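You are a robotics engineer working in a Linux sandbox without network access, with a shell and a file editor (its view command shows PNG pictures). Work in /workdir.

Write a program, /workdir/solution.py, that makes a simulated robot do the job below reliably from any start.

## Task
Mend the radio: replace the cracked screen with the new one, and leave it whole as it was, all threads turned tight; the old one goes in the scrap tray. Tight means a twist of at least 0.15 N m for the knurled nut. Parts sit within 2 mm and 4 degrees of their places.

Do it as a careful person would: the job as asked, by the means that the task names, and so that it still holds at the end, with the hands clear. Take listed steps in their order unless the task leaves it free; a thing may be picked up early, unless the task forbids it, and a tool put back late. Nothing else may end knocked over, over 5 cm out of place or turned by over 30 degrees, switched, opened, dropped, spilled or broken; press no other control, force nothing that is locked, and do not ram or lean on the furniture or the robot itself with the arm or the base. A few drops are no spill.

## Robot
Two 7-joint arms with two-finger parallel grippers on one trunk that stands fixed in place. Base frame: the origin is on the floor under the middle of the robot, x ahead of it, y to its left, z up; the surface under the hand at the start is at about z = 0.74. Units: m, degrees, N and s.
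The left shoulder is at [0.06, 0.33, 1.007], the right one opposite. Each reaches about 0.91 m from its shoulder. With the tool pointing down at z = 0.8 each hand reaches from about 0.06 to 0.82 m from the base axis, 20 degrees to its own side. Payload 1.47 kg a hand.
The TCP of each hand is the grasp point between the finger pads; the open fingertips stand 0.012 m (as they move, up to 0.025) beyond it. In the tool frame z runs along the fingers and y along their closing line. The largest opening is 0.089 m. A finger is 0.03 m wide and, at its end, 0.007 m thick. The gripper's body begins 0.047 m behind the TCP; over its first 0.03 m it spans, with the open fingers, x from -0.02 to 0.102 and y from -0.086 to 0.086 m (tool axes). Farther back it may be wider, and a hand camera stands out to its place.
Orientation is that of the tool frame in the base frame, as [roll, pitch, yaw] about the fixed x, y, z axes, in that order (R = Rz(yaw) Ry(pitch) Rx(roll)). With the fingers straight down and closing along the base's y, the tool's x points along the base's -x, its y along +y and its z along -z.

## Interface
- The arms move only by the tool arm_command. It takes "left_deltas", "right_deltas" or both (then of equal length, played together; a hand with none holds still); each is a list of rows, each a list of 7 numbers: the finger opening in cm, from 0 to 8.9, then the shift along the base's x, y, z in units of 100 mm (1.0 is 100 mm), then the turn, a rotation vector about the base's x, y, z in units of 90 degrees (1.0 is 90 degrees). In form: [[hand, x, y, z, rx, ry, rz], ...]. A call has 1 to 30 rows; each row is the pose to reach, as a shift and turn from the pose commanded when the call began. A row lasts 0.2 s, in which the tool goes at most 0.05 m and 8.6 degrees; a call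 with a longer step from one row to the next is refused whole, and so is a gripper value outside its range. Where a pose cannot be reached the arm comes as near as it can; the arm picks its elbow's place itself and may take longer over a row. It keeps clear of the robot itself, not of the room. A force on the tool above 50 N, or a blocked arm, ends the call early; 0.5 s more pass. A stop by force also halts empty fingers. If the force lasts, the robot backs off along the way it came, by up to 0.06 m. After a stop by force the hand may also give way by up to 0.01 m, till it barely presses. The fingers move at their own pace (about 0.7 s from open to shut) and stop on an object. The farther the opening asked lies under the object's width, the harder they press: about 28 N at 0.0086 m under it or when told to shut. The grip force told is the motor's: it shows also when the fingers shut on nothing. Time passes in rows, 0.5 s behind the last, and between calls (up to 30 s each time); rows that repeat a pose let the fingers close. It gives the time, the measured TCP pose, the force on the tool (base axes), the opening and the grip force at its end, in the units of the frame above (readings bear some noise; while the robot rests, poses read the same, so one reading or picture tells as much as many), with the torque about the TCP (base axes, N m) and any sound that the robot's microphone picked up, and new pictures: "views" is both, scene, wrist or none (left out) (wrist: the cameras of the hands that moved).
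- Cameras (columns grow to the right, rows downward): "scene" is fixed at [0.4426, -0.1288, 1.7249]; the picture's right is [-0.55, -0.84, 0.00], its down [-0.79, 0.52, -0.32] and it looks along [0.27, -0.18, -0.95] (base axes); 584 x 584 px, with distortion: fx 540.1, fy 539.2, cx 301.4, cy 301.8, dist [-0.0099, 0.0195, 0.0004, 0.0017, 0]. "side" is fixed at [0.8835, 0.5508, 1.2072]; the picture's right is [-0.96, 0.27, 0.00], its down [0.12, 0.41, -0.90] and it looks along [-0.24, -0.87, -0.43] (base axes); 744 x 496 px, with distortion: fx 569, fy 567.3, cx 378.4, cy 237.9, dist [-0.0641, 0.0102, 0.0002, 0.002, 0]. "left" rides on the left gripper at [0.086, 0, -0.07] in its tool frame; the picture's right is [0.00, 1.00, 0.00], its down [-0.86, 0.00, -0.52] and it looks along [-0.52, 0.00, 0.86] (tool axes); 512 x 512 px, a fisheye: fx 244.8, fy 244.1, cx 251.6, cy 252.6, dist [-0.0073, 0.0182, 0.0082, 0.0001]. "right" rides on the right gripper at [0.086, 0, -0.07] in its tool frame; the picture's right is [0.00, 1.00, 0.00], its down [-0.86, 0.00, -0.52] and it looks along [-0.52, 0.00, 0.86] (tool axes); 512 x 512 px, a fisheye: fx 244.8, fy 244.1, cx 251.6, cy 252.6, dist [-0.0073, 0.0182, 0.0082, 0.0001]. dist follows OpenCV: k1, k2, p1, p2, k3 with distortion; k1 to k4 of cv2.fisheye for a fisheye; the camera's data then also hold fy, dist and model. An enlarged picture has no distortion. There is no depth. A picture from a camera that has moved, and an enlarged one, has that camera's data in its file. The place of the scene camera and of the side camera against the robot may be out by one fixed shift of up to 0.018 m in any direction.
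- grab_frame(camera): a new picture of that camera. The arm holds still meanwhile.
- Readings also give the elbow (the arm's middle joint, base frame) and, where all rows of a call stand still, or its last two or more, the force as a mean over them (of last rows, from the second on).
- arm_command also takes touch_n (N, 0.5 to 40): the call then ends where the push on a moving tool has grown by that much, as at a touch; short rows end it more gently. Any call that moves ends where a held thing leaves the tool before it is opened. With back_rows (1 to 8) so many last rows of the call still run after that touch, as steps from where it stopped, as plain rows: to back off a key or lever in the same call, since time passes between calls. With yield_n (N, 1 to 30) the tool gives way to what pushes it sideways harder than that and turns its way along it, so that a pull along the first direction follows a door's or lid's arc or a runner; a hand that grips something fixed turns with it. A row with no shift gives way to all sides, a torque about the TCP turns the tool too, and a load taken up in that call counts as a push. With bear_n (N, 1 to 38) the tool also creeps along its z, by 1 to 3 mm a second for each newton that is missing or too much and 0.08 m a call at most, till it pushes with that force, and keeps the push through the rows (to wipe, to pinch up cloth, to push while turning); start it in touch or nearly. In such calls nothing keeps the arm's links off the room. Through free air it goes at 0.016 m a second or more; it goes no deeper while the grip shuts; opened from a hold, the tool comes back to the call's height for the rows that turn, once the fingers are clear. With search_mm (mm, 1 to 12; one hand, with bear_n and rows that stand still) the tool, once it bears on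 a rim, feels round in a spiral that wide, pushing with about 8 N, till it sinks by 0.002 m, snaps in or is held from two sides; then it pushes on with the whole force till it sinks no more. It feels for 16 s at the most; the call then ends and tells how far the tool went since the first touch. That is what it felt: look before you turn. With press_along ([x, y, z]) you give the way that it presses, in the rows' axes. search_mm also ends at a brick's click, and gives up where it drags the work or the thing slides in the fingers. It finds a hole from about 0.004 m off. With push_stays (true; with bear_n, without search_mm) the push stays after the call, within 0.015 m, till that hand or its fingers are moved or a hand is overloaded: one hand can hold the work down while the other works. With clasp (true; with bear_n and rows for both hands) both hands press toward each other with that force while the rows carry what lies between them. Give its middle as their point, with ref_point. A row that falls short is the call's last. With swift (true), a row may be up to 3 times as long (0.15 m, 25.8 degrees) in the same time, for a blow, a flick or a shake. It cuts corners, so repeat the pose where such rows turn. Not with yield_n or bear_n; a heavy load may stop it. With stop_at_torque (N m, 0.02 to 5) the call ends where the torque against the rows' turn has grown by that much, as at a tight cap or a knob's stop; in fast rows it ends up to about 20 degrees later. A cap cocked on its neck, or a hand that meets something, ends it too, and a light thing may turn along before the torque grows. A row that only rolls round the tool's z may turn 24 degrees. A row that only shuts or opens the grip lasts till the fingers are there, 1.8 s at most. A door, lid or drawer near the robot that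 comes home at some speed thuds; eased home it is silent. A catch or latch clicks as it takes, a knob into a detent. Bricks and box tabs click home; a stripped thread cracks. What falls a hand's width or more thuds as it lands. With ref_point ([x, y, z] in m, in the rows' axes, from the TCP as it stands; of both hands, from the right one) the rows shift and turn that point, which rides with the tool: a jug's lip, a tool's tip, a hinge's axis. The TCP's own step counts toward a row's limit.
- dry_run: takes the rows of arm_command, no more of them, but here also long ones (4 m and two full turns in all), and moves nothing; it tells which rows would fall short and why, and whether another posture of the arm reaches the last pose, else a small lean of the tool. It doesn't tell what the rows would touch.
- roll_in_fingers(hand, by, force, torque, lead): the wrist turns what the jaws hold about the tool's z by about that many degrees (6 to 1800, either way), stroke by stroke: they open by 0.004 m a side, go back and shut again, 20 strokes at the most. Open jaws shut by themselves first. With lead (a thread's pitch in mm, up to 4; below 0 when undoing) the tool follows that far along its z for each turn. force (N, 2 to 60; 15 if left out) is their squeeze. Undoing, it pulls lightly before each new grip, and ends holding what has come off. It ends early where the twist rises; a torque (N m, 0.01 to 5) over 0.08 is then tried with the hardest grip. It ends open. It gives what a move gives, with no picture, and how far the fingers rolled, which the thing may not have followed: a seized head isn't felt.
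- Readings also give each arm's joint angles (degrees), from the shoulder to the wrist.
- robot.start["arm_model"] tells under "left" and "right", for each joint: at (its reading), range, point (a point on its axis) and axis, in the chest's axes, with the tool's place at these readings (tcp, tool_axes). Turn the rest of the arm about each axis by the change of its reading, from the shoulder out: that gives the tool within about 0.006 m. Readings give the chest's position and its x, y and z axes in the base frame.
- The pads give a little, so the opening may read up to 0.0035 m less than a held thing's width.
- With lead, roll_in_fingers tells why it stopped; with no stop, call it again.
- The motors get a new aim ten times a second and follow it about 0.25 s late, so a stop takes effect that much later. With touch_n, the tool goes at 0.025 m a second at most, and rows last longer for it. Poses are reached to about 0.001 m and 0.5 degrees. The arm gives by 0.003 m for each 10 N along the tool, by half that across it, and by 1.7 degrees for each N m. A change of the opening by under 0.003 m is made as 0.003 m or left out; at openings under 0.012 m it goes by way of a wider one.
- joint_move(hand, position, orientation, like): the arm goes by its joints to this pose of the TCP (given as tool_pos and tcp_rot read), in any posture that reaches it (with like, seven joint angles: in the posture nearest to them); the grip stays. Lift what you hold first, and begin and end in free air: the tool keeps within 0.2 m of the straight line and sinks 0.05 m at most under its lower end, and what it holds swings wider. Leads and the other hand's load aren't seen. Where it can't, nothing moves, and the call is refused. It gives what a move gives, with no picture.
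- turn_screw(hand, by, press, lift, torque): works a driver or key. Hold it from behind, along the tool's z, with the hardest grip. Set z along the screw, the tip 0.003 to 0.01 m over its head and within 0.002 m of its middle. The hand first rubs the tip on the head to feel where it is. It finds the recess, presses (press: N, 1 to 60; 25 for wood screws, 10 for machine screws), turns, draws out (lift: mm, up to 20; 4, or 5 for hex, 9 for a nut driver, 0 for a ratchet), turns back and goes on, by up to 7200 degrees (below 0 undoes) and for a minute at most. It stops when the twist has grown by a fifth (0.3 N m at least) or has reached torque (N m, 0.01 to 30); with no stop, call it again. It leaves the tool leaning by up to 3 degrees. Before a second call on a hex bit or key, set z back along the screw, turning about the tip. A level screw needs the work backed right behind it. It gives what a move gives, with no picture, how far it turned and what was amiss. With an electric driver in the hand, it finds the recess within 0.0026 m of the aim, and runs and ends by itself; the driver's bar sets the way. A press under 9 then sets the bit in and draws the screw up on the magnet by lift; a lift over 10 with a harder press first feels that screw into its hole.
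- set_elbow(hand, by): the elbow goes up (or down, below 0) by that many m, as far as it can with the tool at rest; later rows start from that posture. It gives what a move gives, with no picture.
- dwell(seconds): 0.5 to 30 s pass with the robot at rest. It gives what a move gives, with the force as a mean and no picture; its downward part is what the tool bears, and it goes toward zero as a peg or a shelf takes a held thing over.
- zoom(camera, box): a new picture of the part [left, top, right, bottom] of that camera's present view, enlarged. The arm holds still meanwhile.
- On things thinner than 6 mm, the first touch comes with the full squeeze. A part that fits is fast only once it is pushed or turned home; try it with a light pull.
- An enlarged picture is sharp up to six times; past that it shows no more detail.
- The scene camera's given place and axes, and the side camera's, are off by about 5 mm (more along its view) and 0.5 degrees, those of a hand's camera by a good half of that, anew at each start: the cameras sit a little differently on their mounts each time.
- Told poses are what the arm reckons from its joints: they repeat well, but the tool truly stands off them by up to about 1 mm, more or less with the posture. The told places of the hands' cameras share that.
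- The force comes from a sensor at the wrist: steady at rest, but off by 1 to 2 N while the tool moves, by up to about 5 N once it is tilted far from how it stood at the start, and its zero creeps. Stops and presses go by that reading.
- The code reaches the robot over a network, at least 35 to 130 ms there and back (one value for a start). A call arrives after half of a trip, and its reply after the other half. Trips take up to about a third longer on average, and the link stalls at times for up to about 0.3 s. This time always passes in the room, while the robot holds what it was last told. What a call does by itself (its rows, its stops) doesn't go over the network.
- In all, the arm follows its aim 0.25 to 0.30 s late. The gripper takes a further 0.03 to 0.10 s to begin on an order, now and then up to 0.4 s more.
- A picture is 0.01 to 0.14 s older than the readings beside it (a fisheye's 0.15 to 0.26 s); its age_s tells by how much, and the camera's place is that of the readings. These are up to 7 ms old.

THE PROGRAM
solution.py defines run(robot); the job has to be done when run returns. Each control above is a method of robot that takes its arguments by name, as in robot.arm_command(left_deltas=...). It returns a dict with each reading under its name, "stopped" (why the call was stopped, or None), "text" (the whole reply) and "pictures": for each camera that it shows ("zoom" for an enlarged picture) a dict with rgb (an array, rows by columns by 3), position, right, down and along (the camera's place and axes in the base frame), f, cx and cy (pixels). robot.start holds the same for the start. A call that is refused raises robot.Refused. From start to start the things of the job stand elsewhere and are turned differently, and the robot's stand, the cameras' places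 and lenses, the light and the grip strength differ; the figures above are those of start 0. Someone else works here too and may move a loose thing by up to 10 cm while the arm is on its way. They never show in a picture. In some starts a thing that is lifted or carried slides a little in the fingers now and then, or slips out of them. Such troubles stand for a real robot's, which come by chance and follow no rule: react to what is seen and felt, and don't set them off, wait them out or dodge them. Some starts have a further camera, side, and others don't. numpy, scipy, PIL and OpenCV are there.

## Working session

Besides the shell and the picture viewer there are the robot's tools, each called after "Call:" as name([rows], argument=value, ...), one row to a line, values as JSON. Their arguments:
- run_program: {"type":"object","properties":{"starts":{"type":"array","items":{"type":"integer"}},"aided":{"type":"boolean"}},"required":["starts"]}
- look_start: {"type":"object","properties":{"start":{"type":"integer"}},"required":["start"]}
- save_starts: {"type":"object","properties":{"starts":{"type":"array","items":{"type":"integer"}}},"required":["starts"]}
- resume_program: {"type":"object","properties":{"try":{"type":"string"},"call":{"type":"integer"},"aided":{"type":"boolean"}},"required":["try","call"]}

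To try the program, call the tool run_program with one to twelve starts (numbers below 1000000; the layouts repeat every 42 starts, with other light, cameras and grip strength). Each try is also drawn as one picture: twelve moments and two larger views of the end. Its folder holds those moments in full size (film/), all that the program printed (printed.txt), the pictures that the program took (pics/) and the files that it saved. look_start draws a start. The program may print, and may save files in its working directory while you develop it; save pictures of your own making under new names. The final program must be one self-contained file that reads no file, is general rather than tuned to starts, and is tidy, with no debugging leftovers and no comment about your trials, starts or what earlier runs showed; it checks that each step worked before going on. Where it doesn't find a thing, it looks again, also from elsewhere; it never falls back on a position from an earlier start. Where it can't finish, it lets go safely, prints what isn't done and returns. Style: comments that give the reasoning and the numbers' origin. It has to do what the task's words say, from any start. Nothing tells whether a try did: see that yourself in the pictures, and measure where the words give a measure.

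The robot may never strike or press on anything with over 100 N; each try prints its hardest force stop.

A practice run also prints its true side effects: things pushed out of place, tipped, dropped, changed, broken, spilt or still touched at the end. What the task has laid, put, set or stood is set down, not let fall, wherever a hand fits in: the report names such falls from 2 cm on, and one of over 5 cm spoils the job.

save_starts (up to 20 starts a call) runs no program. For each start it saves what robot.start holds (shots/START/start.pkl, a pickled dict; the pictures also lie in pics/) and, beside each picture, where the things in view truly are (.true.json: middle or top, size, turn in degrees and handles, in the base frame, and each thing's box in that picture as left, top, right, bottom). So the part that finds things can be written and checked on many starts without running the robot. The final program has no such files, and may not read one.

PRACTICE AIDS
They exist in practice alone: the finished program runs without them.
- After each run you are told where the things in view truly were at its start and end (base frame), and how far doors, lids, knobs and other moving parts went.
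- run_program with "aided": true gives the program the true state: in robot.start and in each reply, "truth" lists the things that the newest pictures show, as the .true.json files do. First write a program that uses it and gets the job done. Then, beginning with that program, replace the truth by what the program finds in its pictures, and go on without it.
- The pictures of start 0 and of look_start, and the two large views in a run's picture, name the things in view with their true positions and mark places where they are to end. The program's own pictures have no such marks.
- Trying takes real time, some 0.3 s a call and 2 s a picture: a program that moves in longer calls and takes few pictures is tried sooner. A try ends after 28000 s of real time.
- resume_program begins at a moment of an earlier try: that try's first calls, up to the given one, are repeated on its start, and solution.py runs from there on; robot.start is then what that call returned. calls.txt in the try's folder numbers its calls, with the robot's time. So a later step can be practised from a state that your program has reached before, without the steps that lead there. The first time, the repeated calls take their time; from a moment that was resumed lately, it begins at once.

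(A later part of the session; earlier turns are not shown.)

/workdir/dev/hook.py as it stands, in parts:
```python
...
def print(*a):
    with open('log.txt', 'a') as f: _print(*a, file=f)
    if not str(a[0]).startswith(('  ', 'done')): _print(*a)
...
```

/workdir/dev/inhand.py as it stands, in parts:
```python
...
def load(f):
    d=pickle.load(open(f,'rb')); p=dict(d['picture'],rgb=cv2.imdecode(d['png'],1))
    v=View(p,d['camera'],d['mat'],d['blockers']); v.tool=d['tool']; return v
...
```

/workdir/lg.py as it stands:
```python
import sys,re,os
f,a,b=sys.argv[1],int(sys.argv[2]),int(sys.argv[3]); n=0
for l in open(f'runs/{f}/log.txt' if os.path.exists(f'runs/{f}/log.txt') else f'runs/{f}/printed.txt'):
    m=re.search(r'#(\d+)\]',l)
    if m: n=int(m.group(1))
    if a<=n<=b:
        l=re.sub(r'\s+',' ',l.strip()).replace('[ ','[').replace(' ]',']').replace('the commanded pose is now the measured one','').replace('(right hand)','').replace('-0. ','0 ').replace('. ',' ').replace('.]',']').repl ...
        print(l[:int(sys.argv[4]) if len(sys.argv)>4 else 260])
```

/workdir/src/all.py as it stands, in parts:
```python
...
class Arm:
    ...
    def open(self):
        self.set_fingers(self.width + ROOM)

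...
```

```bash
cd /workdir && python - <<'E'
import json,glob,numpy as np,collections
d=collections.defaultdict(list)
j=json.load(open('shots/0/pics/000_scene.true.json')); print(str(j)[:900])
E
python lg.py 032_start132 400 545 230 | grep -v 'recog\|cand' | cut -c1-230
```

```text
{'time_s': 0.0, 'things': [{'name': 'radio body', 'centre': [0.633, -0.318, 0.773], 'size': [0.17, 0.19, 0.066], 'yaw': -63.0, 'tilt': 0, 'foot_top_z': [0.74, 0.806], 'box': [279, 291, 387, 397]}, {'name': 'new screen', 'centre': [0.694, -0.12, 0.749], 'size': [0.052, 0.032, 0.019], 'yaw': -157.0, 'tilt': 0, 'foot_top_z': [0.74, 0.759], 'box': [207, 349, 240, 379]}, {'name': 'screen frame', 'centre': [0.574, -0.348, 0.775], 'size': [0.065, 0.045, 0.018], 'yaw': -63.0, 'tilt': 0, 'foot_top_z': [0.766, 0.783], 'box': [347, 328, 383, 367]}, {'name': 'face plate', 'centre': [0.615, -0.327, 0.783], 'size': [0.17, 0.15, 0.034], 'yaw': -63.0, 'tilt': 0, 'foot_top_z': [0.766, 0.8], 'box': [286, 279, 399, 395]}, {'name': 'knurled nut', 'centre': [0.541, -0.293, 0.789], 'size': [0.025, 0.024, 0.014], 'yaw': -63.0, 'tilt': 0, 'foot_top_z': [0.782, 0.796], 'box': [344, 370, 359, 385]}, {'name': 'knu
[716.5 #400] r move 4 [8.2 -1.28 -4.02 -6.15 0.08 -0.05 -0.39] -> [409.8 -38.7 844.5] [179.8 -0.2 39.8] F [-0.6 -0.3 0.2] Mz 0.0 w 0.0819 g 0.0 j 27 7 12 2 |
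[716.5 #401] askew FRAME_edge ranked<sight (438.8 -3.0 757.9 | 0.0 0.0 -127.2) d (-0.2 -0.1 0.5 | 0.0 0.0 0.1) q 0.69 pic 401
[716.5 #401] askew FRAME_edge ranked<sight (444.4 4.9 756.9 | -0.7 15.6 -127.4) d (-9.6 -8.4 -1.0 | -0.7 15.6 -0.2) q 0.72 pic 401
[716.5 #401] askew FRAME_edge ranked<sight (443.0 10.0 788.8 | 0.0 0.0 -127.1) d (0.0 -0.1 -0.1 | 0.0 0.0 -0.0) q 0.63 pic 401
[725.0 #402] r move 8 [8.2 67.48 67.15 125.85 23.2 -27.39 0.87] -> [477.2 27.5 969.8] [179.9 -35.8 40.6] F [0.3 -1.5 0.3] Mz 0.09 w 0.0819 g 0.0 j 27 -2 13 -1 |
[725.0 #403] askew FRAME ranked<sight (603.2 142.5 793.0 | -11.9 0.1 -16.9) d (1.5 -3.5 -3.1 | -11.9 0.1 -0.9) q 0.07 pic 403
[725.0 #403] askew FRAME_flip ranked<sight (649.2 187.2 765.9 | 0.0 0.0 73.4) d (0.1 -0.0 0.0 | 0.0 0.0 -0.5) q 0.04 pic 403
[725.0 #403] askew FRAME_flip ranked<sight (649.2 187.2 765.9 | 0.0 0.0 73.4) d (0.1 -0.0 0.0 | 0.0 0.0 -0.5) q 0.04 pic 403
[734.0 #404] r move 10 [8.2 -203.28 -17.21 0.06 -27.28 23.56 16.68] -> [274.3 10.5 969.9] [-179.7 0.0 57.8] F [-0.4 -0.3 -0.2] Mz -0.01 w 0.0819 g 0.0 j 39 -13 17 -4 |
[734.0 #405] askew FRAME ranked<sight (274.1 10.7 740.0 | 0.0 0.0 0.0) d (0.0 0.0 0.0 | 0.0 0.0 0.0) q 0.00 pic 405
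[734.0 #405] askew FRAME_flip ranked<sight (274.1 10.7 740.0 | 0.0 0.0 0.0) d (0.0 0.0 0.0 | 0.0 0.0 0.0) q 0.00 pic 405
[734.0 #405] askew FRAME_edge ranked<sight (274.1 10.7 740.0 | 0.0 0.0 0.0) d (0.0 0.0 0.0 | 0.0 0.0 0.0) q 0.00 pic 405
[744.3 #406] r move 15 [8.2 55.83 -460.63 80.03 -0.09 -0.03 -77.8] -> [330 -449.9 1050.1] [-179.8 -0.1 -20.1] F [-0.5 0.0 0.0] Mz -0.01 w 0.0819 g 0.1 j 1 -38 -18 8 |
[755.9 #408] r move 15 [8.2 122 451.97 -80.03 -0.07 0.02 60.27] -> [451.9 2.5 969.6] [179.8 -0.1 40.0] F [-0.4 -0.3 0.0] Mz -0.01 w 0.0819 g 0.0 j 30 8 10 1 |
[755.9 #409] askew FRAME_flip ranked<sight (437.4 -17.6 724.8 | 0.0 0.0 52.8) d (-1.0 -0.1 -3.2 | 0.0 0.0 0.2) q 0.67 pic 409
[755.9 #409] askew FRAME_edge ranked<sight (454.3 14.1 808.5 | 0.0 0.0 52.9) d (0.2 0.0 0.7 | 0.0 0.0 0.0) q 0.66 pic 409
[755.9 #409] askew FRAME ranked<sight (441.8 -9.7 747.8 | -22.2 -0.5 142.7) d (0.2 -4.0 -0.1 | -22.2 -0.5 -0.2) q 0.95 pic 409
[764.5 #410] r move 7 [8.2 -40.8 -37.59 -120.05 0.03 0.06 -0.19] -> [410.5 -35 849.3] [179.8 -0.1 40.0] F [-0.1 -0.1 -0.1] Mz -0.01 w 0.0819 g 0.1 j 30 7 10 1 |
[764.5 #411] askew FRAME_flip ranked<sight (440.8 -13.6 736.2 | -1.1 3.0 53.1) d (-0.4 -0.7 0.1 | -1.1 3.0 0.2) q 0.64 pic 411
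[764.5 #411] askew FRAME_edge ranked<sight (452.8 3.3 788.1 | 0.0 0.0 52.9) d (-0.0 0.0 -0.1 | 0.0 0.0 -0.0) q 0.52 pic 411
[764.5 #411] askew FRAME_edge ranked<sight (452.3 -14.1 754.9 | 0.0 0.0 52.8) d (0.3 8.3 0.9 | 0.0 0.0 -0.1) q 0.64 pic 411
[772.0 #412] r move 4 [8.2 -0.95 -3.9 -5.67 0.03 0.06 -0.27] -> [409.8 -39.2 844.4] [179.8 -0.1 40.0] F [-0.6 -0.3 -0.1] Mz 0.02 w 0.0819 g 0.1 j 29 7 10 1 |
[772.0 #413] askew FRAME_edge ranked<sight (438.8 -2.8 758.2 | 0.0 0.0 52.8) d (0.2 0.1 0.6 | 0.0 0.0 0.1) q 0.69 pic 413
[772.0 #413] askew FRAME_edge ranked<sight (443.1 10.0 788.9 | 0.0 0.0 52.9) d (-0.0 -0.0 -0.1 | 0.0 0.0 -0.0) q 0.64 pic 413
[772.0 #413] askew FRAME_edge ranked<sight (444.4 5.0 757.5 | 0.6 -15.3 52.6) d (9.6 8.4 -0.7 | 0.6 -15.3 -0.2) q 0.71 pic 413
[779.8 #414] r move 5 [8.2 4.3 17.89 48.34 0.03 0.06 1.26] -> [414.3 -21.3 892.7] [-179.9 0.0 41.2] F [-0.3 -0.5 -0.1] Mz 0.0 w 0.0819 g 0.0 j 30 5 10 0 |
[779.8 #415] askew FRAME_flip ranked<sight (440.5 -14.1 733.6 | 0.0 0.0 53.0) d (-0.1 -0.5 -0.7 | 0.0 0.0 -0.0) q 0.61 pic 415
[779.8 #415] askew FRAME_edge ranked<sight (443.4 14.9 801.6 | 0.0 0.0 53.0) d (0.2 0.2 0.6 | 0.0 0.0 0.1) q 0.57 pic 415
[779.8 #415] askew FRAME_edge ranked<sight (442.8 15.3 801.5 | 0.0 0.0 53.0) d (-0.0 0.9 -0.0 | 0.0 0.0 -0.0) q 0.57 pic 415
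[788.3 #416] r move 6 [8.2 39.73 27.31 77.47 -0.02 -0.02 -0.65] -> [454.3 6 969.6] [-179.9 0.0 40.6] F [-0.3 -0.2 -0.5] Mz -0.01 w 0.0819 g 0.1 j 30 9 11 1 |
[788.3 #417] askew FRAME_edge ranked<sight (454.0 14.0 804.2 | 0.0 0.0 52.9) d (0.2 0.0 0.6 | 0.0 0.0 0.0) q 0.67 pic 417
[788.3 #417] askew FRAME_flip ranked<sight (437.0 -17.9 724.2 | 0.0 0.0 52.8) d (-1.3 -0.2 -3.8 | 0.0 0.0 0.2) q 0.67 pic 417
[788.3 #417] askew FRAME ranked<sight (442.0 -9.5 748.5 | -22.2 -0.3 142.7) d (0.0 -4.4 1.0 | -22.2 -0.3 -0.2) q 0.95 pic 417
[796.5 #418] r move 7 [8.2 -42.74 -41.18 -119.39 -0.02 -0.02 -0.5] -> [410.9 -35.6 850.6] [-179.9 0.1 40.2] F [-0.4 -0.1 -0.2] Mz 0.0 w 0.0819 g 0.1 j 29 7 10 1 |
[796.5 #419] askew FRAME_flip ranked<sight (440.8 -12.8 736.3 | 0.0 0.0 52.9) d (-0.0 -0.4 -0.1 | 0.0 0.0 0.0) q 0.58 pic 419
[796.5 #419] askew FRAME_edge ranked<sight (453.6 3.0 789.0 | 0.0 0.0 53.0) d (-0.0 0.0 -0.1 | 0.0 0.0 -0.0) q 0.52 pic 419
[796.5 #419] askew FRAME_edge ranked<sight (438.5 -3.2 756.0 | 0.0 0.0 -127.1) d (-0.3 9.8 1.0 | 0.0 0.0 0.2) q 0.70 pic 419
[804.5 #420] r move 5 [8.2 -3 5.95 40.43 0 -0.04 0.75] -> [408.3 -29.1 891] [-179.8 0.2 40.6] F [0.0 -0.5 0.2] Mz 0.0 w 0.0819 g 0.1 j 29 3 11 0 |
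[804.5 #421] askew FRAME_flip ranked<sight (438.5 -11.5 735.8 | 0.0 0.0 -127.1) d (0.4 0.1 -2.0 | 0.0 0.0 -0.4) q 0.63 pic 421
[804.5 #421] askew FRAME_edge ranked<sight (438.2 0.6 772.7 | 0.0 0.0 -127.1) d (-0.4 -0.2 1.4 | 0.0 0.0 0.1) q 0.65 pic 421
[804.5 #421] askew FRAME_edge ranked<sight (438.3 0.6 772.7 | 0.0 0.0 -127.1) d (-0.1 -0.0 0.4 | 0.0 0.0 0.0) q 0.65 pic 421
[812.3 #422] r move 4 [8.2 -0.11 3.55 16.71 -0.01 -0.08 0.41] -> [408.3 -25.6 907.2] [-179.8 0.2 41.1] F [-0.5 -0.2 -0.2] Mz -0.01 w 0.0819 g 0.1 j 29 2 11 0 |
[812.3 #423] askew FRAME_flip ranked<sight (438.5 -11.7 735.2 | 0.0 0.0 -127.1) d (0.1 -0.2 -0.6 | 0.0 0.0 -0.1) q 0.66 pic 423
[812.3 #423] askew FRAME_edge ranked<sight (438.0 1.7 777.2 | 0.0 0.0 -127.2) d (-0.3 -0.2 1.0 | 0.0 0.0 0.0) q 0.63 pic 423
[812.3 #423] askew FRAME_edge ranked<sight (438.0 1.7 777.2 | 0.0 0.0 -127.2) d (-0.3 -0.2 1.0 | 0.0 0.0 0.0) q 0.63 pic 423
[822.0 #424] r move 15 [8.2 195.53 -221.39 62.46 25.01 -54.01 -29.57] -> [603.7 -246.8 969.9] [179.8 -58.7 8.7] F [2.4 -0.3 -0.1] Mz 0.08 w 0.0819 g 0.2 j 32 3 -24 2 |
[822.0 #425] askew FRAME_edge ranked<sight (1003.7 -116.5 798.3 | 17.2 -1.2 102.0) d (-0.5 13.9 2.2 | 17.2 -1.2 3.8) q 0.57 pic 425
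[822.0 #425] askew FRAME_edge ranked<sight (976.0 -188.1 781.9 | 0.0 0.0 137.7) d (0.0 -0.0 -0.0 | 0.0 0.0 0.1) q 0.19 pic 425
[822.0 #425] askew FRAME ranked<sight (973.4 -179.8 795.8 | 0.0 0.0 138.0) d (6.3 -0.0 -0.3 | 0.0 0.0 0.4) q 0.10 pic 425
[829.4 #426] r move 4 [8.2 -2.46 14.74 0.03 -0.3 1.98 1.61] -> [601.2 -232.5 970.2] [179.9 -56.8 10.4] F [2.5 -0.5 0.2] Mz 0.12 w 0.0819 g 0.0 j 33 2 -23 2 |
[829.4 #427] askew FRAME_edge ranked<sight (1005.0 -118.4 795.9 | 0.0 0.0 -118.9) d (0.0 -0.1 -0.0 | 0.0 0.0 0.1) q 0.27 pic 427
[829.4 #427] askew FRAME_edge ranked<sight (1020.2 -95.5 785.7 | -0.8 18.6 -118.2) d (-9.7 12.7 3.7 | -0.8 18.6 -0.3) q 0.22 pic 427
[829.4 #427] askew FRAME_flip ranked<sight (967.5 -177.5 797.3 | 0.0 0.0 -176.1) d (-21.9 0.1 1.4 | 0.0 0.0 15.9) q 0.07 pic 427
[838.6 #428] r move 15 [8.2 -185.23 236.33 -0.06 -25.83 51.34 30.14] -> [416 4 970] [179.9 -0.1 43.3] F [-0.3 -0.4 0.2] Mz 0.0 w 0.0819 g 0.0 j 19 3 23 1 |
[838.6 #429] askew FRAME_flip ranked<sight (437.9 -13.6 730.0 | 0.0 0.0 53.0) d (-0.6 0.1 -2.6 | 0.0 0.0 -0.0) q 0.77 pic 429
[838.6 #429] askew FRAME_flip ranked<sight (438.1 -13.3 731.6 | 0.0 0.0 53.1) d (-1.6 0.2 -6.3 | 0.0 0.0 -0.2) q 0.77 pic 429
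[838.6 #429] askew FRAME ranked<sight (442.3 -9.3 748.2 | -22.3 0.8 143.1) d (-0.1 -2.6 -4.1 | -22.3 0.8 0.1) q 0.95 pic 429
[845.5 #430] r move 7 [8.2 -4.35 -39.02 -119.83 0 0.04 -3.22] -> [411.6 -35.6 850.1] [179.9 -0.1 40.0] F [0.1 0.0 0.1] Mz 0.02 w 0.0819 g 0.0 j 18 7 21 3 |
[845.5 #431] askew FRAME_flip ranked<sight (438.3 -11.3 736.3 | 0.0 0.0 -127.0) d (0.0 -0.3 -0.0 | 0.0 0.0 -0.0) q 0.56 pic 431
[845.5 #431] askew FRAME_edge ranked<sight (453.4 2.8 788.5 | 0.0 0.0 -127.0) d (0.0 -0.0 -0.1 | 0.0 0.0 -0.0) q 0.52 pic 431
[845.5 #431] askew FRAME ranked<sight (441.6 -9.2 747.6 | -22.1 -0.3 142.8) d (-1.1 -3.7 5.9 | -22.1 -0.3 -0.1) q 0.91 pic 431
[853.8 #432] r move 16 [6.2 23.91 17.82 -6.15 23.88 0.95 -76.18] -> [435 -17.4 843.7] [-157.8 0.5 -37.2] F [0.2 -0.9 0.1] Mz 0.05 w 0.0621 g 0.0 j 21 5 18 60 |
[853.8 #433] askew FRAME confirm<pick (441.8 -9.3 748.4 | -22.2 1.1 142.6) d (-0.3 -0.3 0.7 | -0.1 1.4 0.3) q 0.95 pic 433
[855.4 #434] r move 4 [6.2 -0.39 0.63 0.09 -0.83 -1.25 -0.25] -> [435.4 -17.1 844.1] [-157.7 -1.0 -37.3] F [-0.2 -0.7 0.1] Mz 0.03 w 0.0621 g 0.0 j 23 5 17 64 |
[859.1 #435] r move 15 [6.2 -0.12 0.11 -71.44 -0.04 -0.02 -0.04] {touch_n: 5} -> [435.7 -16.4 773.2] [-157.7 -1.0 -37.3] F [0.2 -1.0 0.1] Mz 0.06 w 0.0621 g 0.0 j 24 18 15 63 |
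[860.9 #436] r set_fingers 1 [0 0 0 0 0 0 0] -> [435.3 -16.4 773.2] [-157.5 -1.0 -37.7] F [-0.7 -0.8 2.6] Mz 0.04 w 0.0452 g 28.0 j 25 18 15 64 |
[863.3 #437] r move 9 [0 0 0 71.41 0 0 0] -> [435.1 -16.9 844.5] [-157.7 -1.0 -37.8] F [-0.1 -0.9 -0.3] Mz 0.03 w 0.0452 g 27.7 j 24 5 15 65 |
[863.3 #438] askew FRAME measure_hold<pick (441.6 -9.4 818.9 | -19.4 1.0 142.7) d (-0.1 -0.2 -0.0 | 2.6 -0.2 0.1) q 0.85 pic 438
[863.3 #438] spot screen frame (375.0 -50.0 740.0 | 0.0 0.0 0.0)
[865.3 #439] r move 6 [0 -60.61 -33.83 0 -14.78 12.54 -0.56] -> [374.3 -50.5 844.5] [-177.2 -0.4 -37.7] F [0.0 -0.3 -0.1] Mz 0.01 w 0.0452 g 28.1 j 27 0 13 79 |
[865.3 #440] askew FRAME measure_hold<set_down (375.0 -49.9 817.0 | 0.1 0.2 142.7) d (0.0 -0.1 -0.0 | 0.0 0.0 -0.1) q 0.89 pic 440
[866.9 #441] r move 4 [0 0.01 -0.12 -0.15 0.05 0.03 0.06] -> [374.3 -50.5 844.5] [-177.2 -0.4 -37.7] F [-0.1 -0.2 0.0] Mz 0.01 w 0.0452 g 27.8 j 27 0 13 79 |
[870.1 #442] r move 13 [0 0.02 -0.05 -64.69 0.05 0.03 0.01] {touch_n: 4} -> [374.3 -50.6 779.3] [-177.2 -0.3 -37.7] F [-0.2 -0.4 -0.2] Mz 0.02 w 0.0452 g 28.1 j 28 10 12 82 |
[872.5 #443] r move 11 [0 0 0 -20 0 0 0] {touch_n: 2.5} -> [375 -50.2 767.3] [-177.2 -0.4 -37.7] F [-0.4 -0.1 0.0] Mz -0.01 w 0.0452 g 27.7 j 28 12 12 83 | stopped in row 9 : TOUCH
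[873.6 #444] r move 4 [0 0 0 -7.84 0 0 0] {touch_n: 2.5} -> [374.9 -50.2 767.3] [-177.2 -0.4 -37.7] F [-0.4 -0.1 0.0] Mz 0.0 w 0.0452 g 28.3 j 28 12 12 83 | stopped in row 2 : TOUCH
[874.6 #445] r set_fingers 1 [6.2 0 0 0 0 0 0] -> [374.9 -50.2 767.3] [-177.2 -0.4 -37.7] F [-0.3 0.0 -0.4] Mz 0.01 w 0.0624 g 0.1 j 28 12 12 83 |
[876.0 #446] r move 4 [6.2 0 0 76.7 0 0 0] -> [374.3 -50.5 844] [-177.1 -0.4 -37.7] F [0.0 -0.4 -0.1] Mz 0.0 w 0.0624 g 0.2 j 27 0 14 79 |
[879.4 #447] r move 14 [6.2 -29.27 -25.91 24 -3.13 0.11 79.29] -> [345 -76.7 867.5] [-179.8 -0.1 41.7] F [-0.5 -0.3 -0.3] Mz 0.01 w 0.0624 g 0.0 j 30 -8 11 -2 |
[881.3 #449] r move 4 [6.2 0.76 -0.14 -23.85 -0.06 -0.02 -0.11] -> [346.4 -76.8 844] [-179.8 -0.1 41.7] F [-0.7 -0.3 0.3] Mz 0.02 w 0.0624 g 0.1 j 29 -5 11 -1 |
[884.2 #451] r move 9 [6.2 208.07 -99.79 62 -0.07 0 -24.34] -> [554 -176.8 906.2] [-179.9 0.1 17.3] F [-0.6 -0.1 -0.3] Mz 0.02 w 0.0624 g 0.1 j 17 12 0 0 |
[886.9 #453] r move 9 [6.2 -208.06 100.08 -62.06 -0.01 -0.04 24.28] -> [345.9 -76.2 843.8] [179.8 0.0 41.4] F [-0.2 0.0 0.0] Mz 0.01 w 0.0624 g 0.0 j 28 -5 12 0 |
[890.2 #455] r move 13 [6.2 29.95 26.45 0.06 0.06 0 -79.02] -> [375.9 -50.3 843.8] [179.8 0.1 -37.6] F [-0.6 0.0 -0.2] Mz 0.02 w 0.0624 g 0.0 j 26 2 14 79 |
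[890.2 #456] fit FRAME confirm<pick (376.0 -50.2 741.1 | 0.0 0.0 142.5) d (-0.2 0.2 0.3 | 0.0 0.0 0.0) q 0.80 pic 456
[891.8 #457] r move 4 [6.2 -0.36 0.17 0.06 0.03 -0.06 0.04] -> [375.8 -50.2 843.9] [179.8 0.1 -37.6] F [-0.6 0.0 -0.2] Mz 0.01 w 0.0624 g 0.1 j 26 2 14 79 |
[895.6 #458] r move 16 [6.2 -0.08 0.09 -76.97 0.03 -0.06 0.03] {touch_n: 5} -> [375.7 -49.5 767] [-179.8 -0.1 -37.6] F [-0.5 0.1 0.0] Mz 0.01 w 0.0624 g 0.1 j 28 13 13 84 |
[897.4 #459] r set_fingers 1 [0 0 0 0 0 0 0] -> [375.5 -49.8 766.7] [-179.8 -0.1 -37.6] F [-0.4 -0.1 0.1] Mz 0.01 w 0.0452 g 27.7 j 28 13 13 84 |
[900.0 #460] r move 10 [0 0 0 77 0 0 0] -> [375.8 -49.3 843.9] [-179.8 -0.1 -37.6] F [-0.5 -0.2 -0.3] Mz 0.01 w 0.0452 g 28.1 j 26 2 14 79 |
[900.0 #461] askew FRAME measure_hold<pick (375.7 -49.1 816.3 | 0.0 0.0 142.4) d (0.3 -0.2 -0.9 | 0.0 0.0 -0.1) q 0.87 pic 461
[903.6 #462] r move 14 [0 153.83 -97.78 0 -0.07 -0.24 -84.85] -> [529.3 -147.3 843.9] [-179.8 -0.2 -122.2] F [-0.7 -0.1 -0.4] Mz 0.0 w 0.0452 g 27.4 j 21 15 0 143 |
[903.6 #463] fit BODY confirm<confirm_radio (568.9 -171.9 739.6 | 0.0 0.0 -122.4) d (-0.5 0.2 0.1 | 0.0 0.0 -0.0) q 0.87 pic 463
[905.2 #464] r move 4 [0 0.49 0.15 0.03 0.03 -0.02 -0.08] -> [530.1 -147 843.9] [-179.8 -0.2 -122.2] F [-0.6 -0.1 -0.3] Mz 0.0 w 0.0452 g 27.7 j 21 15 0 143 |
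[905.2 #465] askew FRAME measure_hold<insert (529.9 -146.8 816.4 | 0.0 0.1 57.9) d (-0.1 0.3 0.1 | -0.0 0.0 0.1) q 0.86 pic 465
[906.9 #466] r move 4 [0 0.25 -0.2 0.03 0.03 -0.02 -0.16] -> [530.1 -147 843.9] [-179.8 -0.2 -122.7] F [-0.6 -0.2 -0.2] Mz 0.0 w 0.0452 g 28.0 j 21 15 0 144 |
[908.9 #467] r move 7 [0 0.02 -0.15 -32.84 0.03 -0.02 0.06] {touch_n: 4} -> [530.3 -147.5 811.4] [-179.8 -0.2 -122.7] F [-0.8 0.0 -0.6] Mz 0.01 w 0.0452 g 27.8 j 21 19 0 144 |
[912.0 #468] r move 14 [0 0 0 -26 0 0 0] {touch_n: 3} -> [530.2 -147.3 792.7] [-179.8 -0.1 -122.7] F [-0.8 0.1 0.5] Mz 0.01 w 0.0452 g 28.2 j 21 21 0 144 | stopped in row 13 : TOUCH
[913.1 #469] r move 4 [0 0 0 -7.57 0 0 0] {touch_n: 3} -> [530.5 -147.1 792.7] [-179.8 -0.1 -122.7] F [-0.2 0.2 0.5] Mz 0.01 w 0.0452 g 27.4 j 21 21 0 144 | stopped in row 3 : TOUCH
[914.1 #470] r set_fingers 1 [6.2 0 0 0 0 0 0] -> [530.4 -147.1 792.7] [-179.8 -0.2 -122.7] F [-0.3 0.2 0.2] Mz 0.01 w 0.0621 g 0.1 j 21 21 0 144 |
[915.3 #471] r move 3 [6.2 0 0 51.3 0 0 0] -> [529.6 -147.6 844.1] [-179.7 -0.1 -122.7] F [-0.3 0.2 -0.5] Mz 0.02 w 0.0621 g 0.1 j 21 15 0 144 |
[915.3 #472] askew FRAME confirm<install (530.0 -147.5 765.0 | 0.0 0.0 57.3) d (-0.2 -0.1 -0.6 | 0.0 0.0 -0.3) q 0.89 pic 472
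done: fit the screen frame
[915.3 #472] step fit the face plate
[920.3 #473] r move 21 [6.2 24.39 -28.88 62 -0.05 0.29 139.74] -> [554.6 -176.7 906.2] [180.0 0.2 17.1] F [-0.3 -0.3 -0.4] Mz 0.01 w 0.0621 g 0.1 j 5 13 13 2 |
[923.1 #475] r move 10 [6.2 -144.12 -206.32 -10.06 0 -0.06 -25.78] -> [410.4 -382.9 896.3] [179.9 0.0 -8.4] F [-0.4 -0.1 -0.3] Mz 0.01 w 0.0621 g 0.1 j -8 -16 0 0 |
[925.1 #477] r move 6 [3.1 11.06 -0.45 -52.09 0.03 -0.01 -21.21] -> [421.3 -382.8 843.9] [-179.6 0.1 -29.7] F [-0.2 -0.4 -0.3] Mz 0.01 w 0.0313 g 0.1 j -10 -8 2 20 |
[925.1 #478] fit PLATE confirm<pick (425.0 -385.0 740.0 | 0.0 0.0 60.3) d (0.2 0.1 -0.3 | 0.0 0.0 -0.0) q 0.75 pic 478
[926.7 #479] r move 4 [3.1 0.1 0.09 0.03 -0.12 0.03 -0.02] -> [421.4 -382.8 844] [-179.6 0.1 -29.7] F [-0.3 -0.5 -0.3] Mz 0.02 w 0.0313 g 0.1 j -10 -8 2 20 |
[930.0 #480] r move 13 [3.1 0.04 -0.07 -60 -0.12 0.03 -0.01] {touch_n: 5} -> [421.5 -382.8 784] [179.7 0.0 -29.7] F [-0.5 -0.3 -0.1] Mz 0.02 w 0.0313 g 0.1 j -10 1 2 22 |
[931.1 #481] r set_fingers 1 [0 0 0 0 0 0 0] -> [421.5 -382.9 784.1] [179.7 0.0 -29.7] F [-0.6 0.0 -0.1] Mz 0.06 w 0.0139 g 27.6 j -10 1 2 22 |
[933.7 #482] r move 10 [0 0 0 76.1 0 0 0] -> [421.7 -383.1 860] [179.7 0.0 -29.7] F [-0.6 0.0 -1.4] Mz 0.01 w 0.0139 g 28.0 j -10 -10 2 21 |
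[933.7 #483] askew PLATE measure_hold<pick (425.3 -385.1 815.8 | 0.0 0.0 60.4) d (0.2 -0.0 -0.1 | 0.0 0.0 0.2) q 0.64 pic 483
[939.4 #484] r move 22 [0 224.57 148.38 0.08 -0.24 -0.35 169.54] -> [645.9 -235.1 859.7] [179.6 -0.1 139.4] F [-0.5 -0.2 -1.3] Mz 0.01 w 0.0139 g 28.0 j -6 30 18 -123 |
[940.8 #485] r move 4 [0 10.21 6.74 0 0.01 -0.01 7.71] -> [656.3 -228.3 860.2] [179.6 0.0 147.1] F [-0.8 -0.5 -1.1] Mz 0.0 w 0.0139 g 28.1 j -6 33 20 -129 |
[940.8 #486] fit BODY confirm<confirm_radio (568.6 -172.6 739.5 | 0.0 0.0 -122.5) d (0.5 0.4 -0.1 | 0.0 0.0 -0.1) q 0.87 pic 486
[943.1 #487] r move 7 [0 -84.25 53.25 -0.01 -0.03 0.02 0.05] -> [571.7 -175.3 859.9] [179.6 0.0 147.5] F [-0.3 -0.1 -1.4] Mz 0.01 w 0.0139 g 27.6 j -5 20 23 -123 |
[943.1 #488] askew PLATE measure_hold<insert (567.8 -172.8 815.6 | -0.0 0.1 -122.5) d (-0.0 -0.5 -0.1 | 0.0 0.0 -0.2) q 0.74 pic 488
[945.1 #489] r move 4 [0 0.51 -0.1 0.18 -0.03 0.02 0.14] -> [572.9 -174.6 860.5] [179.6 0.0 147.5] F [-0.4 -0.2 -1.1] Mz 0.01 w 0.0139 g 27.5 j -5 20 23 -123 |
[947.0 #490] r move 7 [0 -0.13 -0.13 -33.59 -0.03 0.02 0.03] {touch_n: 4} -> [572.5 -174.9 837.4] [179.6 0.0 147.5] F [0.0 0.0 0.0] Mz 0.03 w 0.0139 g 28.5 j -4 22 23 -122 | stopped in row 7 : TOUCH
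[948.1 #491] r move 3 [0 -0.04 -0.04 -10.65 -0.03 0.02 0.03] {touch_n: 4} -> [572.8 -174.9 837.4] [179.6 0.0 147.5] F [0.0 -0.3 0.1] Mz 0.03 w 0.0139 g 27.8 j -4 23 23 -122 | stopped in row 3 : TOUCH
[949.0 #492] r move 1 [0 0 0 0 0 0 0] -> [572.8 -174.9 837.4] [179.6 0.0 147.5] F [-0.4 -0.5 0.2] Mz 0.02 w 0.0139 g 28.1 j -4 23 23 -122 |
[950.0 #493] r move 2 [0 0 0 22.88 0 0 0] -> [572.7 -175.1 859.5] [179.6 0.0 147.5] F [-0.4 0.1 -1.1] Mz 0.01 w 0.0139 g 28.4 j -5 20 23 -123 |
[952.0 #494] r move 7 [0 84.38 -53.64 0 -0.03 0.02 0.03] -> [656.7 -228.8 859.9] [179.6 0.0 147.5] F [-0.6 -0.2 -0.9] Mz 0.03 w 0.0139 g 28.4 j -6 33 20 -130 |
[952.0 #495] fit BODY confirm<confirm_radio (568.3 -172.7 739.2 | 0.0 0.0 -122.5) d (0.2 -0.2 -0.2 | 0.0 0.0 -0.0) q 0.88 pic 495
[954.4 #496] r move 8 [0 -85.52 54.03 0.11 -0.03 0.02 0.02] -> [571.4 -174.8 860] [179.9 -0.1 147.6] F [-0.3 -0.1 -1.1] Mz 0.01 w 0.0139 g 27.7 j -5 20 24 -123 |
[954.4 #497] askew PLATE measure_hold<insert (567.3 -172.6 811.0 | 0.4 0.1 -122.4) d (0.1 0.1 -4.7 | 0.5 0.3 0.0) q 0.74 pic 497
[955.9 #498] r move 1 [0 0 0 4.79 0 0 0] -> [571.7 -174.8 865.4] [179.8 -0.1 147.6] F [-0.1 -0.2 -1.3] Mz 0.0 w 0.0139 g 27.6 j -5 20 24 -123 |
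[957.3 #499] r move 4 [0 0.47 0.1 -0.04 0.08 0.52 -0.03] -> [571.8 -174.7 865] [-179.9 -0.8 147.6] F [-0.6 -0.1 -1.2] Mz 0.01 w 0.0139 g 27.8 j -5 20 24 -123 |
[959.2 #500] r move 7 [0 0 0.03 -33.77 -0.01 -0.09 -0.01] {touch_n: 4} -> [572.5 -174.8 842.3] [-179.9 -0.7 147.6] F [-0.3 -0.5 -0.3] Mz 0.01 w 0.0139 g 27.8 j -5 23 23 -123 | stopped in row 7 : TOUCH
[960.3 #501] r move 3 [0 0 0.01 -11.12 -0.01 -0.09 -0.01] {touch_n: 4} -> [572.1 -175 842.3] [-180.0 -0.5 147.5] F [-0.7 -0.3 0.2] Mz 0.02 w 0.0139 g 27.8 j -5 22 23 -123 | stopped in row 3 : TOUCH
[961.1 #502] r move 1 [0 0 0 0 0 0 0] -> [572.3 -174.8 842.3] [-180.0 -0.5 147.5] F [-0.8 -0.5 0.1] Mz 0.01 w 0.0139 g 27.7 j -5 22 23 -122 |
[962.2 #503] r move 2 [0 0 0 22.63 0 0 0] -> [571.6 -175.1 865] [-179.9 -0.5 147.5] F [-0.5 -0.2 -1.4] Mz 0.01 w 0.0139 g 27.6 j -5 20 24 -123 |
[964.4 #504] r move 8 [0 85.26 -54.13 -0.88 -0.01 -0.09 -0.01] -> [657.6 -228.9 863.9] [179.7 -0.4 147.6] F [-0.5 -0.3 -1.3] Mz 0.01 w 0.0139 g 27.6 j -7 33 21 -130 |
[964.4 #505] fit BODY confirm<confirm_radio (568.5 -172.4 739.6 | 0.0 0.0 -122.4) d (-0.4 0.0 0.4 | 0.0 0.0 0.1) q 0.85 pic 505
[966.6 #506] r move 7 [0 -83.43 53.55 0.94 -0.05 0.07 0.08] -> [574 -175.2 864.5] [-179.9 -0.5 147.5] F [0.0 -0.2 -0.8] Mz 0.02 w 0.0139 g 27.7 j -5 21 24 -123 |
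[966.6 #507] askew PLATE measure_hold<insert (569.3 -172.9 815.6 | 0.0 -0.1 -122.6) d (0.1 -0.2 0.1 | -0.0 0.0 -0.0) q 0.75 pic 507
[968.7 #508] r move 4 [0 0.17 -0.04 0.06 0.03 -0.02 0.08] -> [574 -175.2 864.6] [-179.9 -0.4 147.5] F [0.1 -0.2 -0.9] Mz 0.01 w 0.0139 g 27.8 j -5 21 24 -123 |
[970.6 #509] r move 7 [0 0.01 -0.02 -33.32 0.05 0.01 0.05] {touch_n: 4} -> [574 -175.3 841.9] [180.0 -0.4 147.5] F [-0.1 0.2 0.5] Mz 0.0 w 0.0139 g 28.2 j -5 23 24 -122 | stopped in row 7 : TOUCH
[971.8 #510] r move 3 [0 0 -0.01 -10.44 0.05 0.01 0.05] {touch_n: 4} -> [574.5 -175.3 841.9] [-180.0 -0.4 148.0] F [-0.8 -0.2 0.7] Mz 0.01 w 0.0139 g 28.0 j -5 23 24 -123 | stopped in row 3 : TOUCH
[972.6 #511] r move 1 [0 0 0 0 0 0 0] -> [574.5 -175.3 841.9] [-180.0 -0.4 148.0] F [-0.7 -0.2 0.3] Mz 0.01 w 0.0139 g 28.7 j -5 23 24 -123 |
[973.6 #512] r move 2 [0 0 0 22.97 0 0 0] -> [574 -175.5 865.4] [-180.0 -0.4 148.0] F [-0.5 0.0 -1.1] Mz 0.01 w 0.0139 g 27.5 j -6 21 24 -124 |
[975.6 #513] r move 7 [0 83.64 -52.97 -0.89 0.05 0.01 0.05] -> [657.5 -228.5 864] [-180.0 -0.4 148.0] F [-0.5 -0.1 -1.0] Mz 0.01 w 0.0139 g 27.5 j -7 33 21 -130 |
[975.6 #514] fit BODY confirm<confirm_radio (568.5 -172.6 739.4 | 0.0 0.0 -122.4) d (0.2 0.1 -0.2 | 0.0 0.0 -0.0) q 0.87 pic 514
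[978.1 #515] r move 8 [0 -85.37 52.8 0.88 0.02 0.02 -0.15] -> [572.3 -175.4 864.8] [-180.0 -0.4 148.0] F [-0.3 -0.4 -1.5] Mz 0.01 w 0.0139 g 28.1 j -6 20 25 -123 |
[978.1 #516] askew PLATE measure_hold<insert (567.9 -173.1 815.9 | 0.1 -0.0 -122.1) d (-0.1 0.2 0.0 | 0.0 0.0 -0.0) q 0.74 pic 516
[980.1 #517] r move 4 [0 -0.23 -0.06 0.02 0.02 0.02 -0.1] -> [572.3 -175.4 865] [180.0 -0.4 147.5] F [-0.8 0.0 -1.6] Mz 0.01 w 0.0139 g 27.7 j -6 20 25 -123 |
[982.1 #518] r move 7 [0 -0.08 -0.04 -33.64 0.02 0.02 0.04] {touch_n: 4} -> [572.3 -175.9 842.1] [-179.9 -0.4 147.5] F [0.2 -0.1 0.2] Mz 0.01 w 0.0139 g 27.9 j -5 23 24 -122 | stopped in row 7 : TOUCH
[983.2 #519] r move 3 [0 -0.03 -0.01 -10.83 0.02 0.02 0.04] {touch_n: 4} -> [572.5 -175.8 842.1] [180.0 -0.4 147.5] F [-0.1 -0.3 -0.3] Mz 0.03 w 0.0139 g 28.2 j -5 23 24 -122 | stopped in row 3 : TOUCH
[984.0 #520] r move 1 [0 0 0 0 0 0 0] -> [572.5 -175.8 842.1] [-179.9 -0.4 147.5] F [-0.7 -0.2 0.0] Mz 0.0 w 0.0139 g 27.8 j -5 23 24 -122 |
[985.0 #521] r move 2 [0 0 0 22.77 0 0 0] -> [572.1 -175 864.4] [180.0 -0.4 147.5] F [0.0 0.2 -1.2] Mz 0.02 w 0.0139 g 28.4 j -6 20 25 -123 |
[987.2 #522] r move 8 [0 85.31 -53.02 -0.89 0.02 0.02 0.04] -> [657.6 -228.8 864] [180.0 -0.4 147.5] F [-0.5 -0.3 -0.8] Mz 0.01 w 0.0139 g 27.7 j -7 33 21 -129 |
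[987.2 #523] fit BODY confirm<confirm_radio (568.5 -172.6 739.5 | 0.0 0.0 -122.4) d (-0.0 0.0 0.1 | 0.0 0.0 0.0) q 0.85 pic 523
[989.6 #524] r move 8 [0 -84.52 54.62 0.88 0.02 0.02 0.08] -> [572.8 -173.9 864.5] [179.8 -0.7 147.9] F [-0.2 -0.2 -1.2] Mz 0.01 w 0.0139 g 27.8 j -6 21 25 -123 |
[989.6 #525] askew PLATE measure_hold<insert (568.4 -171.2 815.7 | -0.2 0.2 -122.1) d (-0.1 0.1 0.0 | 0.0 0.0 0.0) q 0.71 pic 525
[992.0 #526] r move 4 [0 -0.1 -0.12 0.09 -0.07 -0.02 -0.1] -> [572.9 -173.9 864.6] [179.8 -0.7 147.9] F [-0.1 -0.3 -1.2] Mz 0.02 w 0.0139 g 28.3 j -6 21 25 -123 |
[993.9 #527] r move 7 [0 -0.04 -0.06 -33.42 -0.07 -0.02 -0.08] {touch_n: 4} -> [573.1 -173.9 842] [179.9 -0.7 148.0] F [0.1 -0.3 -0.1] Mz 0.02 w 0.0139 g 27.8 j -6 23 25 -123 | stopped in row 7 : TOUCH
[995.1 #528] r move 3 [0 -0.01 -0.02 -10.65 -0.07 -0.02 -0.08] {touch_n: 4} -> [573.4 -173.8 841.9] [179.9 -0.5 147.8] F [0.0 0.1 0.0] Mz 0.02 w 0.0139 g 28.3 j -6 23 24 -122 | stopped in row 3 : TOUCH
[995.9 #529] r move 1 [0 0 0 0 0 0 0] -> [573.3 -173.8 841.9] [179.9 -0.5 147.8] F [0.0 0.1 0.0] Mz 0.01 w 0.0139 g 27.4 j -6 23 24 -122 |
[996.9 #530] r move 2 [0 0 0 22.94 0 0 0] -> [572.9 -173.8 864.4] [179.9 -0.5 147.7] F [-0.3 0.0 -1.6] Mz 0.01 w 0.0139 g 27.9 j -6 21 25 -123 |
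[999.1 #531] r move 8 [0 84.46 -54.53 -0.89 -0.07 -0.02 -0.08] -> [657.1 -228.3 863.8] [179.9 -0.5 147.7] F [-0.4 -0.4 -1.1] Mz 0.01 w 0.0139 g 27.9 j -8 33 22 -129 |
[999.1 #532] fit BODY confirm<confirm_radio (568.4 -172.6 739.3 | 0.0 0.0 -122.5) d (0.1 -0.1 -0.2 | 0.0 0.0 -0.1) q 0.86 pic 532
[1001.4 #533] r move 7 [0 -84.52 52.4 0.94 -0.02 0.01 -0.11] -> [572.7 -176.2 864.5] [-179.8 -0.6 147.2] F [-0.1 -0.4 -1.2] Mz 0.01 w 0.0139 g 27.7 j -6 21 25 -123 |
[1001.4 #534] askew PLATE measure_hold<insert (568.0 -173.9 815.7 | -0.1 -0.2 -122.8) d (0.3 -0.1 0.0 | -0.0 0.0 0.0) q 0.71 pic 534
[1003.7 #535] r move 4 [0 0.24 0.18 0.07 0.04 -0.06 0.08] -> [572.8 -176.2 864.6] [-179.8 -0.6 147.2] F [-0.1 -0.3 -1.3] Mz 0.02 w 0.0139 g 28.1 j -6 21 25 -123 |
[1005.7 #536] r move 7 [0 0.04 0.07 -33.67 0.04 -0.06 0.1] {touch_n: 4} -> [573.4 -175.9 842] [179.7 -0.3 147.7] F [0.2 -0.2 0.0] Mz 0.03 w 0.0139 g 28.0 j -6 23 25 -122 | stopped in row 7 : TOUCH
[1006.8 #537] r move 3 [0 0.01 0.02 -10.92 0.04 -0.06 0.1] {touch_n: 4} -> [573.6 -175.8 842] [179.7 -0.3 147.7] F [0.0 -0.3 0.0] Mz 0.02 w 0.0139 g 27.5 j -6 23 25 -122 | stopped in row 3 : TOUCH
[1007.6 #538] r move 1 [0 0 0 0 0 0 0] -> [573.6 -175.8 842] [179.8 -0.4 147.7] F [-0.5 -0.5 0.1] Mz 0.02 w 0.0139 g 27.9 j -6 23 25 -122 |
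[1008.6 #539] r move 2 [0 0 0 22.81 0 0 0] -> [573 -176 865.1] [179.7 -0.3 147.7] F [-0.2 0.0 -1.3] Mz 0.01 w 0.0139 g 27.6 j -7 20 26 -123 |
[1010.6 #540] r move 7 [0 84.37 -52.67 -0.89 0.04 -0.06 0.1] -> [657.2 -228.8 863.5] [179.8 -0.4 147.7] F [-0.2 -0.4 -0.9] Mz 0.01 w 0.0139 g 28.0 j -8 33 22 -129 |
[1010.6 #541] fit BODY confirm<confirm_radio (568.4 -172.9 739.8 | 0.0 0.0 -122.5) d (0.2 0.1 0.5 | 0.0 0.0 0.0) q 0.86 pic 541
[1012.9 #542] r move 7 [0 -83.51 53.97 1.02 -0.03 0.06 -0.02] -> [573.6 -174.6 864.8] [179.7 -0.4 147.7] F [-0.2 -0.2 -0.8] Mz 0.02 w 0.0139 g 27.5 j -7 21 26 -123 |
[1012.9 #543] askew PLATE measure_hold<insert (569.2 -172.3 815.9 | 0.1 0.3 -122.3) d (0.2 0.1 -0.1 | 0.0 0.0 -0.0) q 0.71 pic 543
[1015.2 #544] r move 4 [0 0.07 0.15 0.07 -0.05 0.07 -0.02] -> [573.7 -174.6 864.4] [179.7 -0.4 147.7] F [-0.2 -0.2 -0.9] Mz 0.02 w 0.0139 g 27.7 j -7 21 26 -123 |
[1017.2 #545] r move 7 [0 0.02 0.02 -33.06 -0.05 0.07 -0.04] {touch_n: 4} -> [574.3 -174.5 842] [179.7 -0.3 147.7] F [0.1 -0.1 0.1] Mz 0.01 w 0.0139 g 27.6 j -6 23 25 -122 | stopped in row 7 : TOUCH
```

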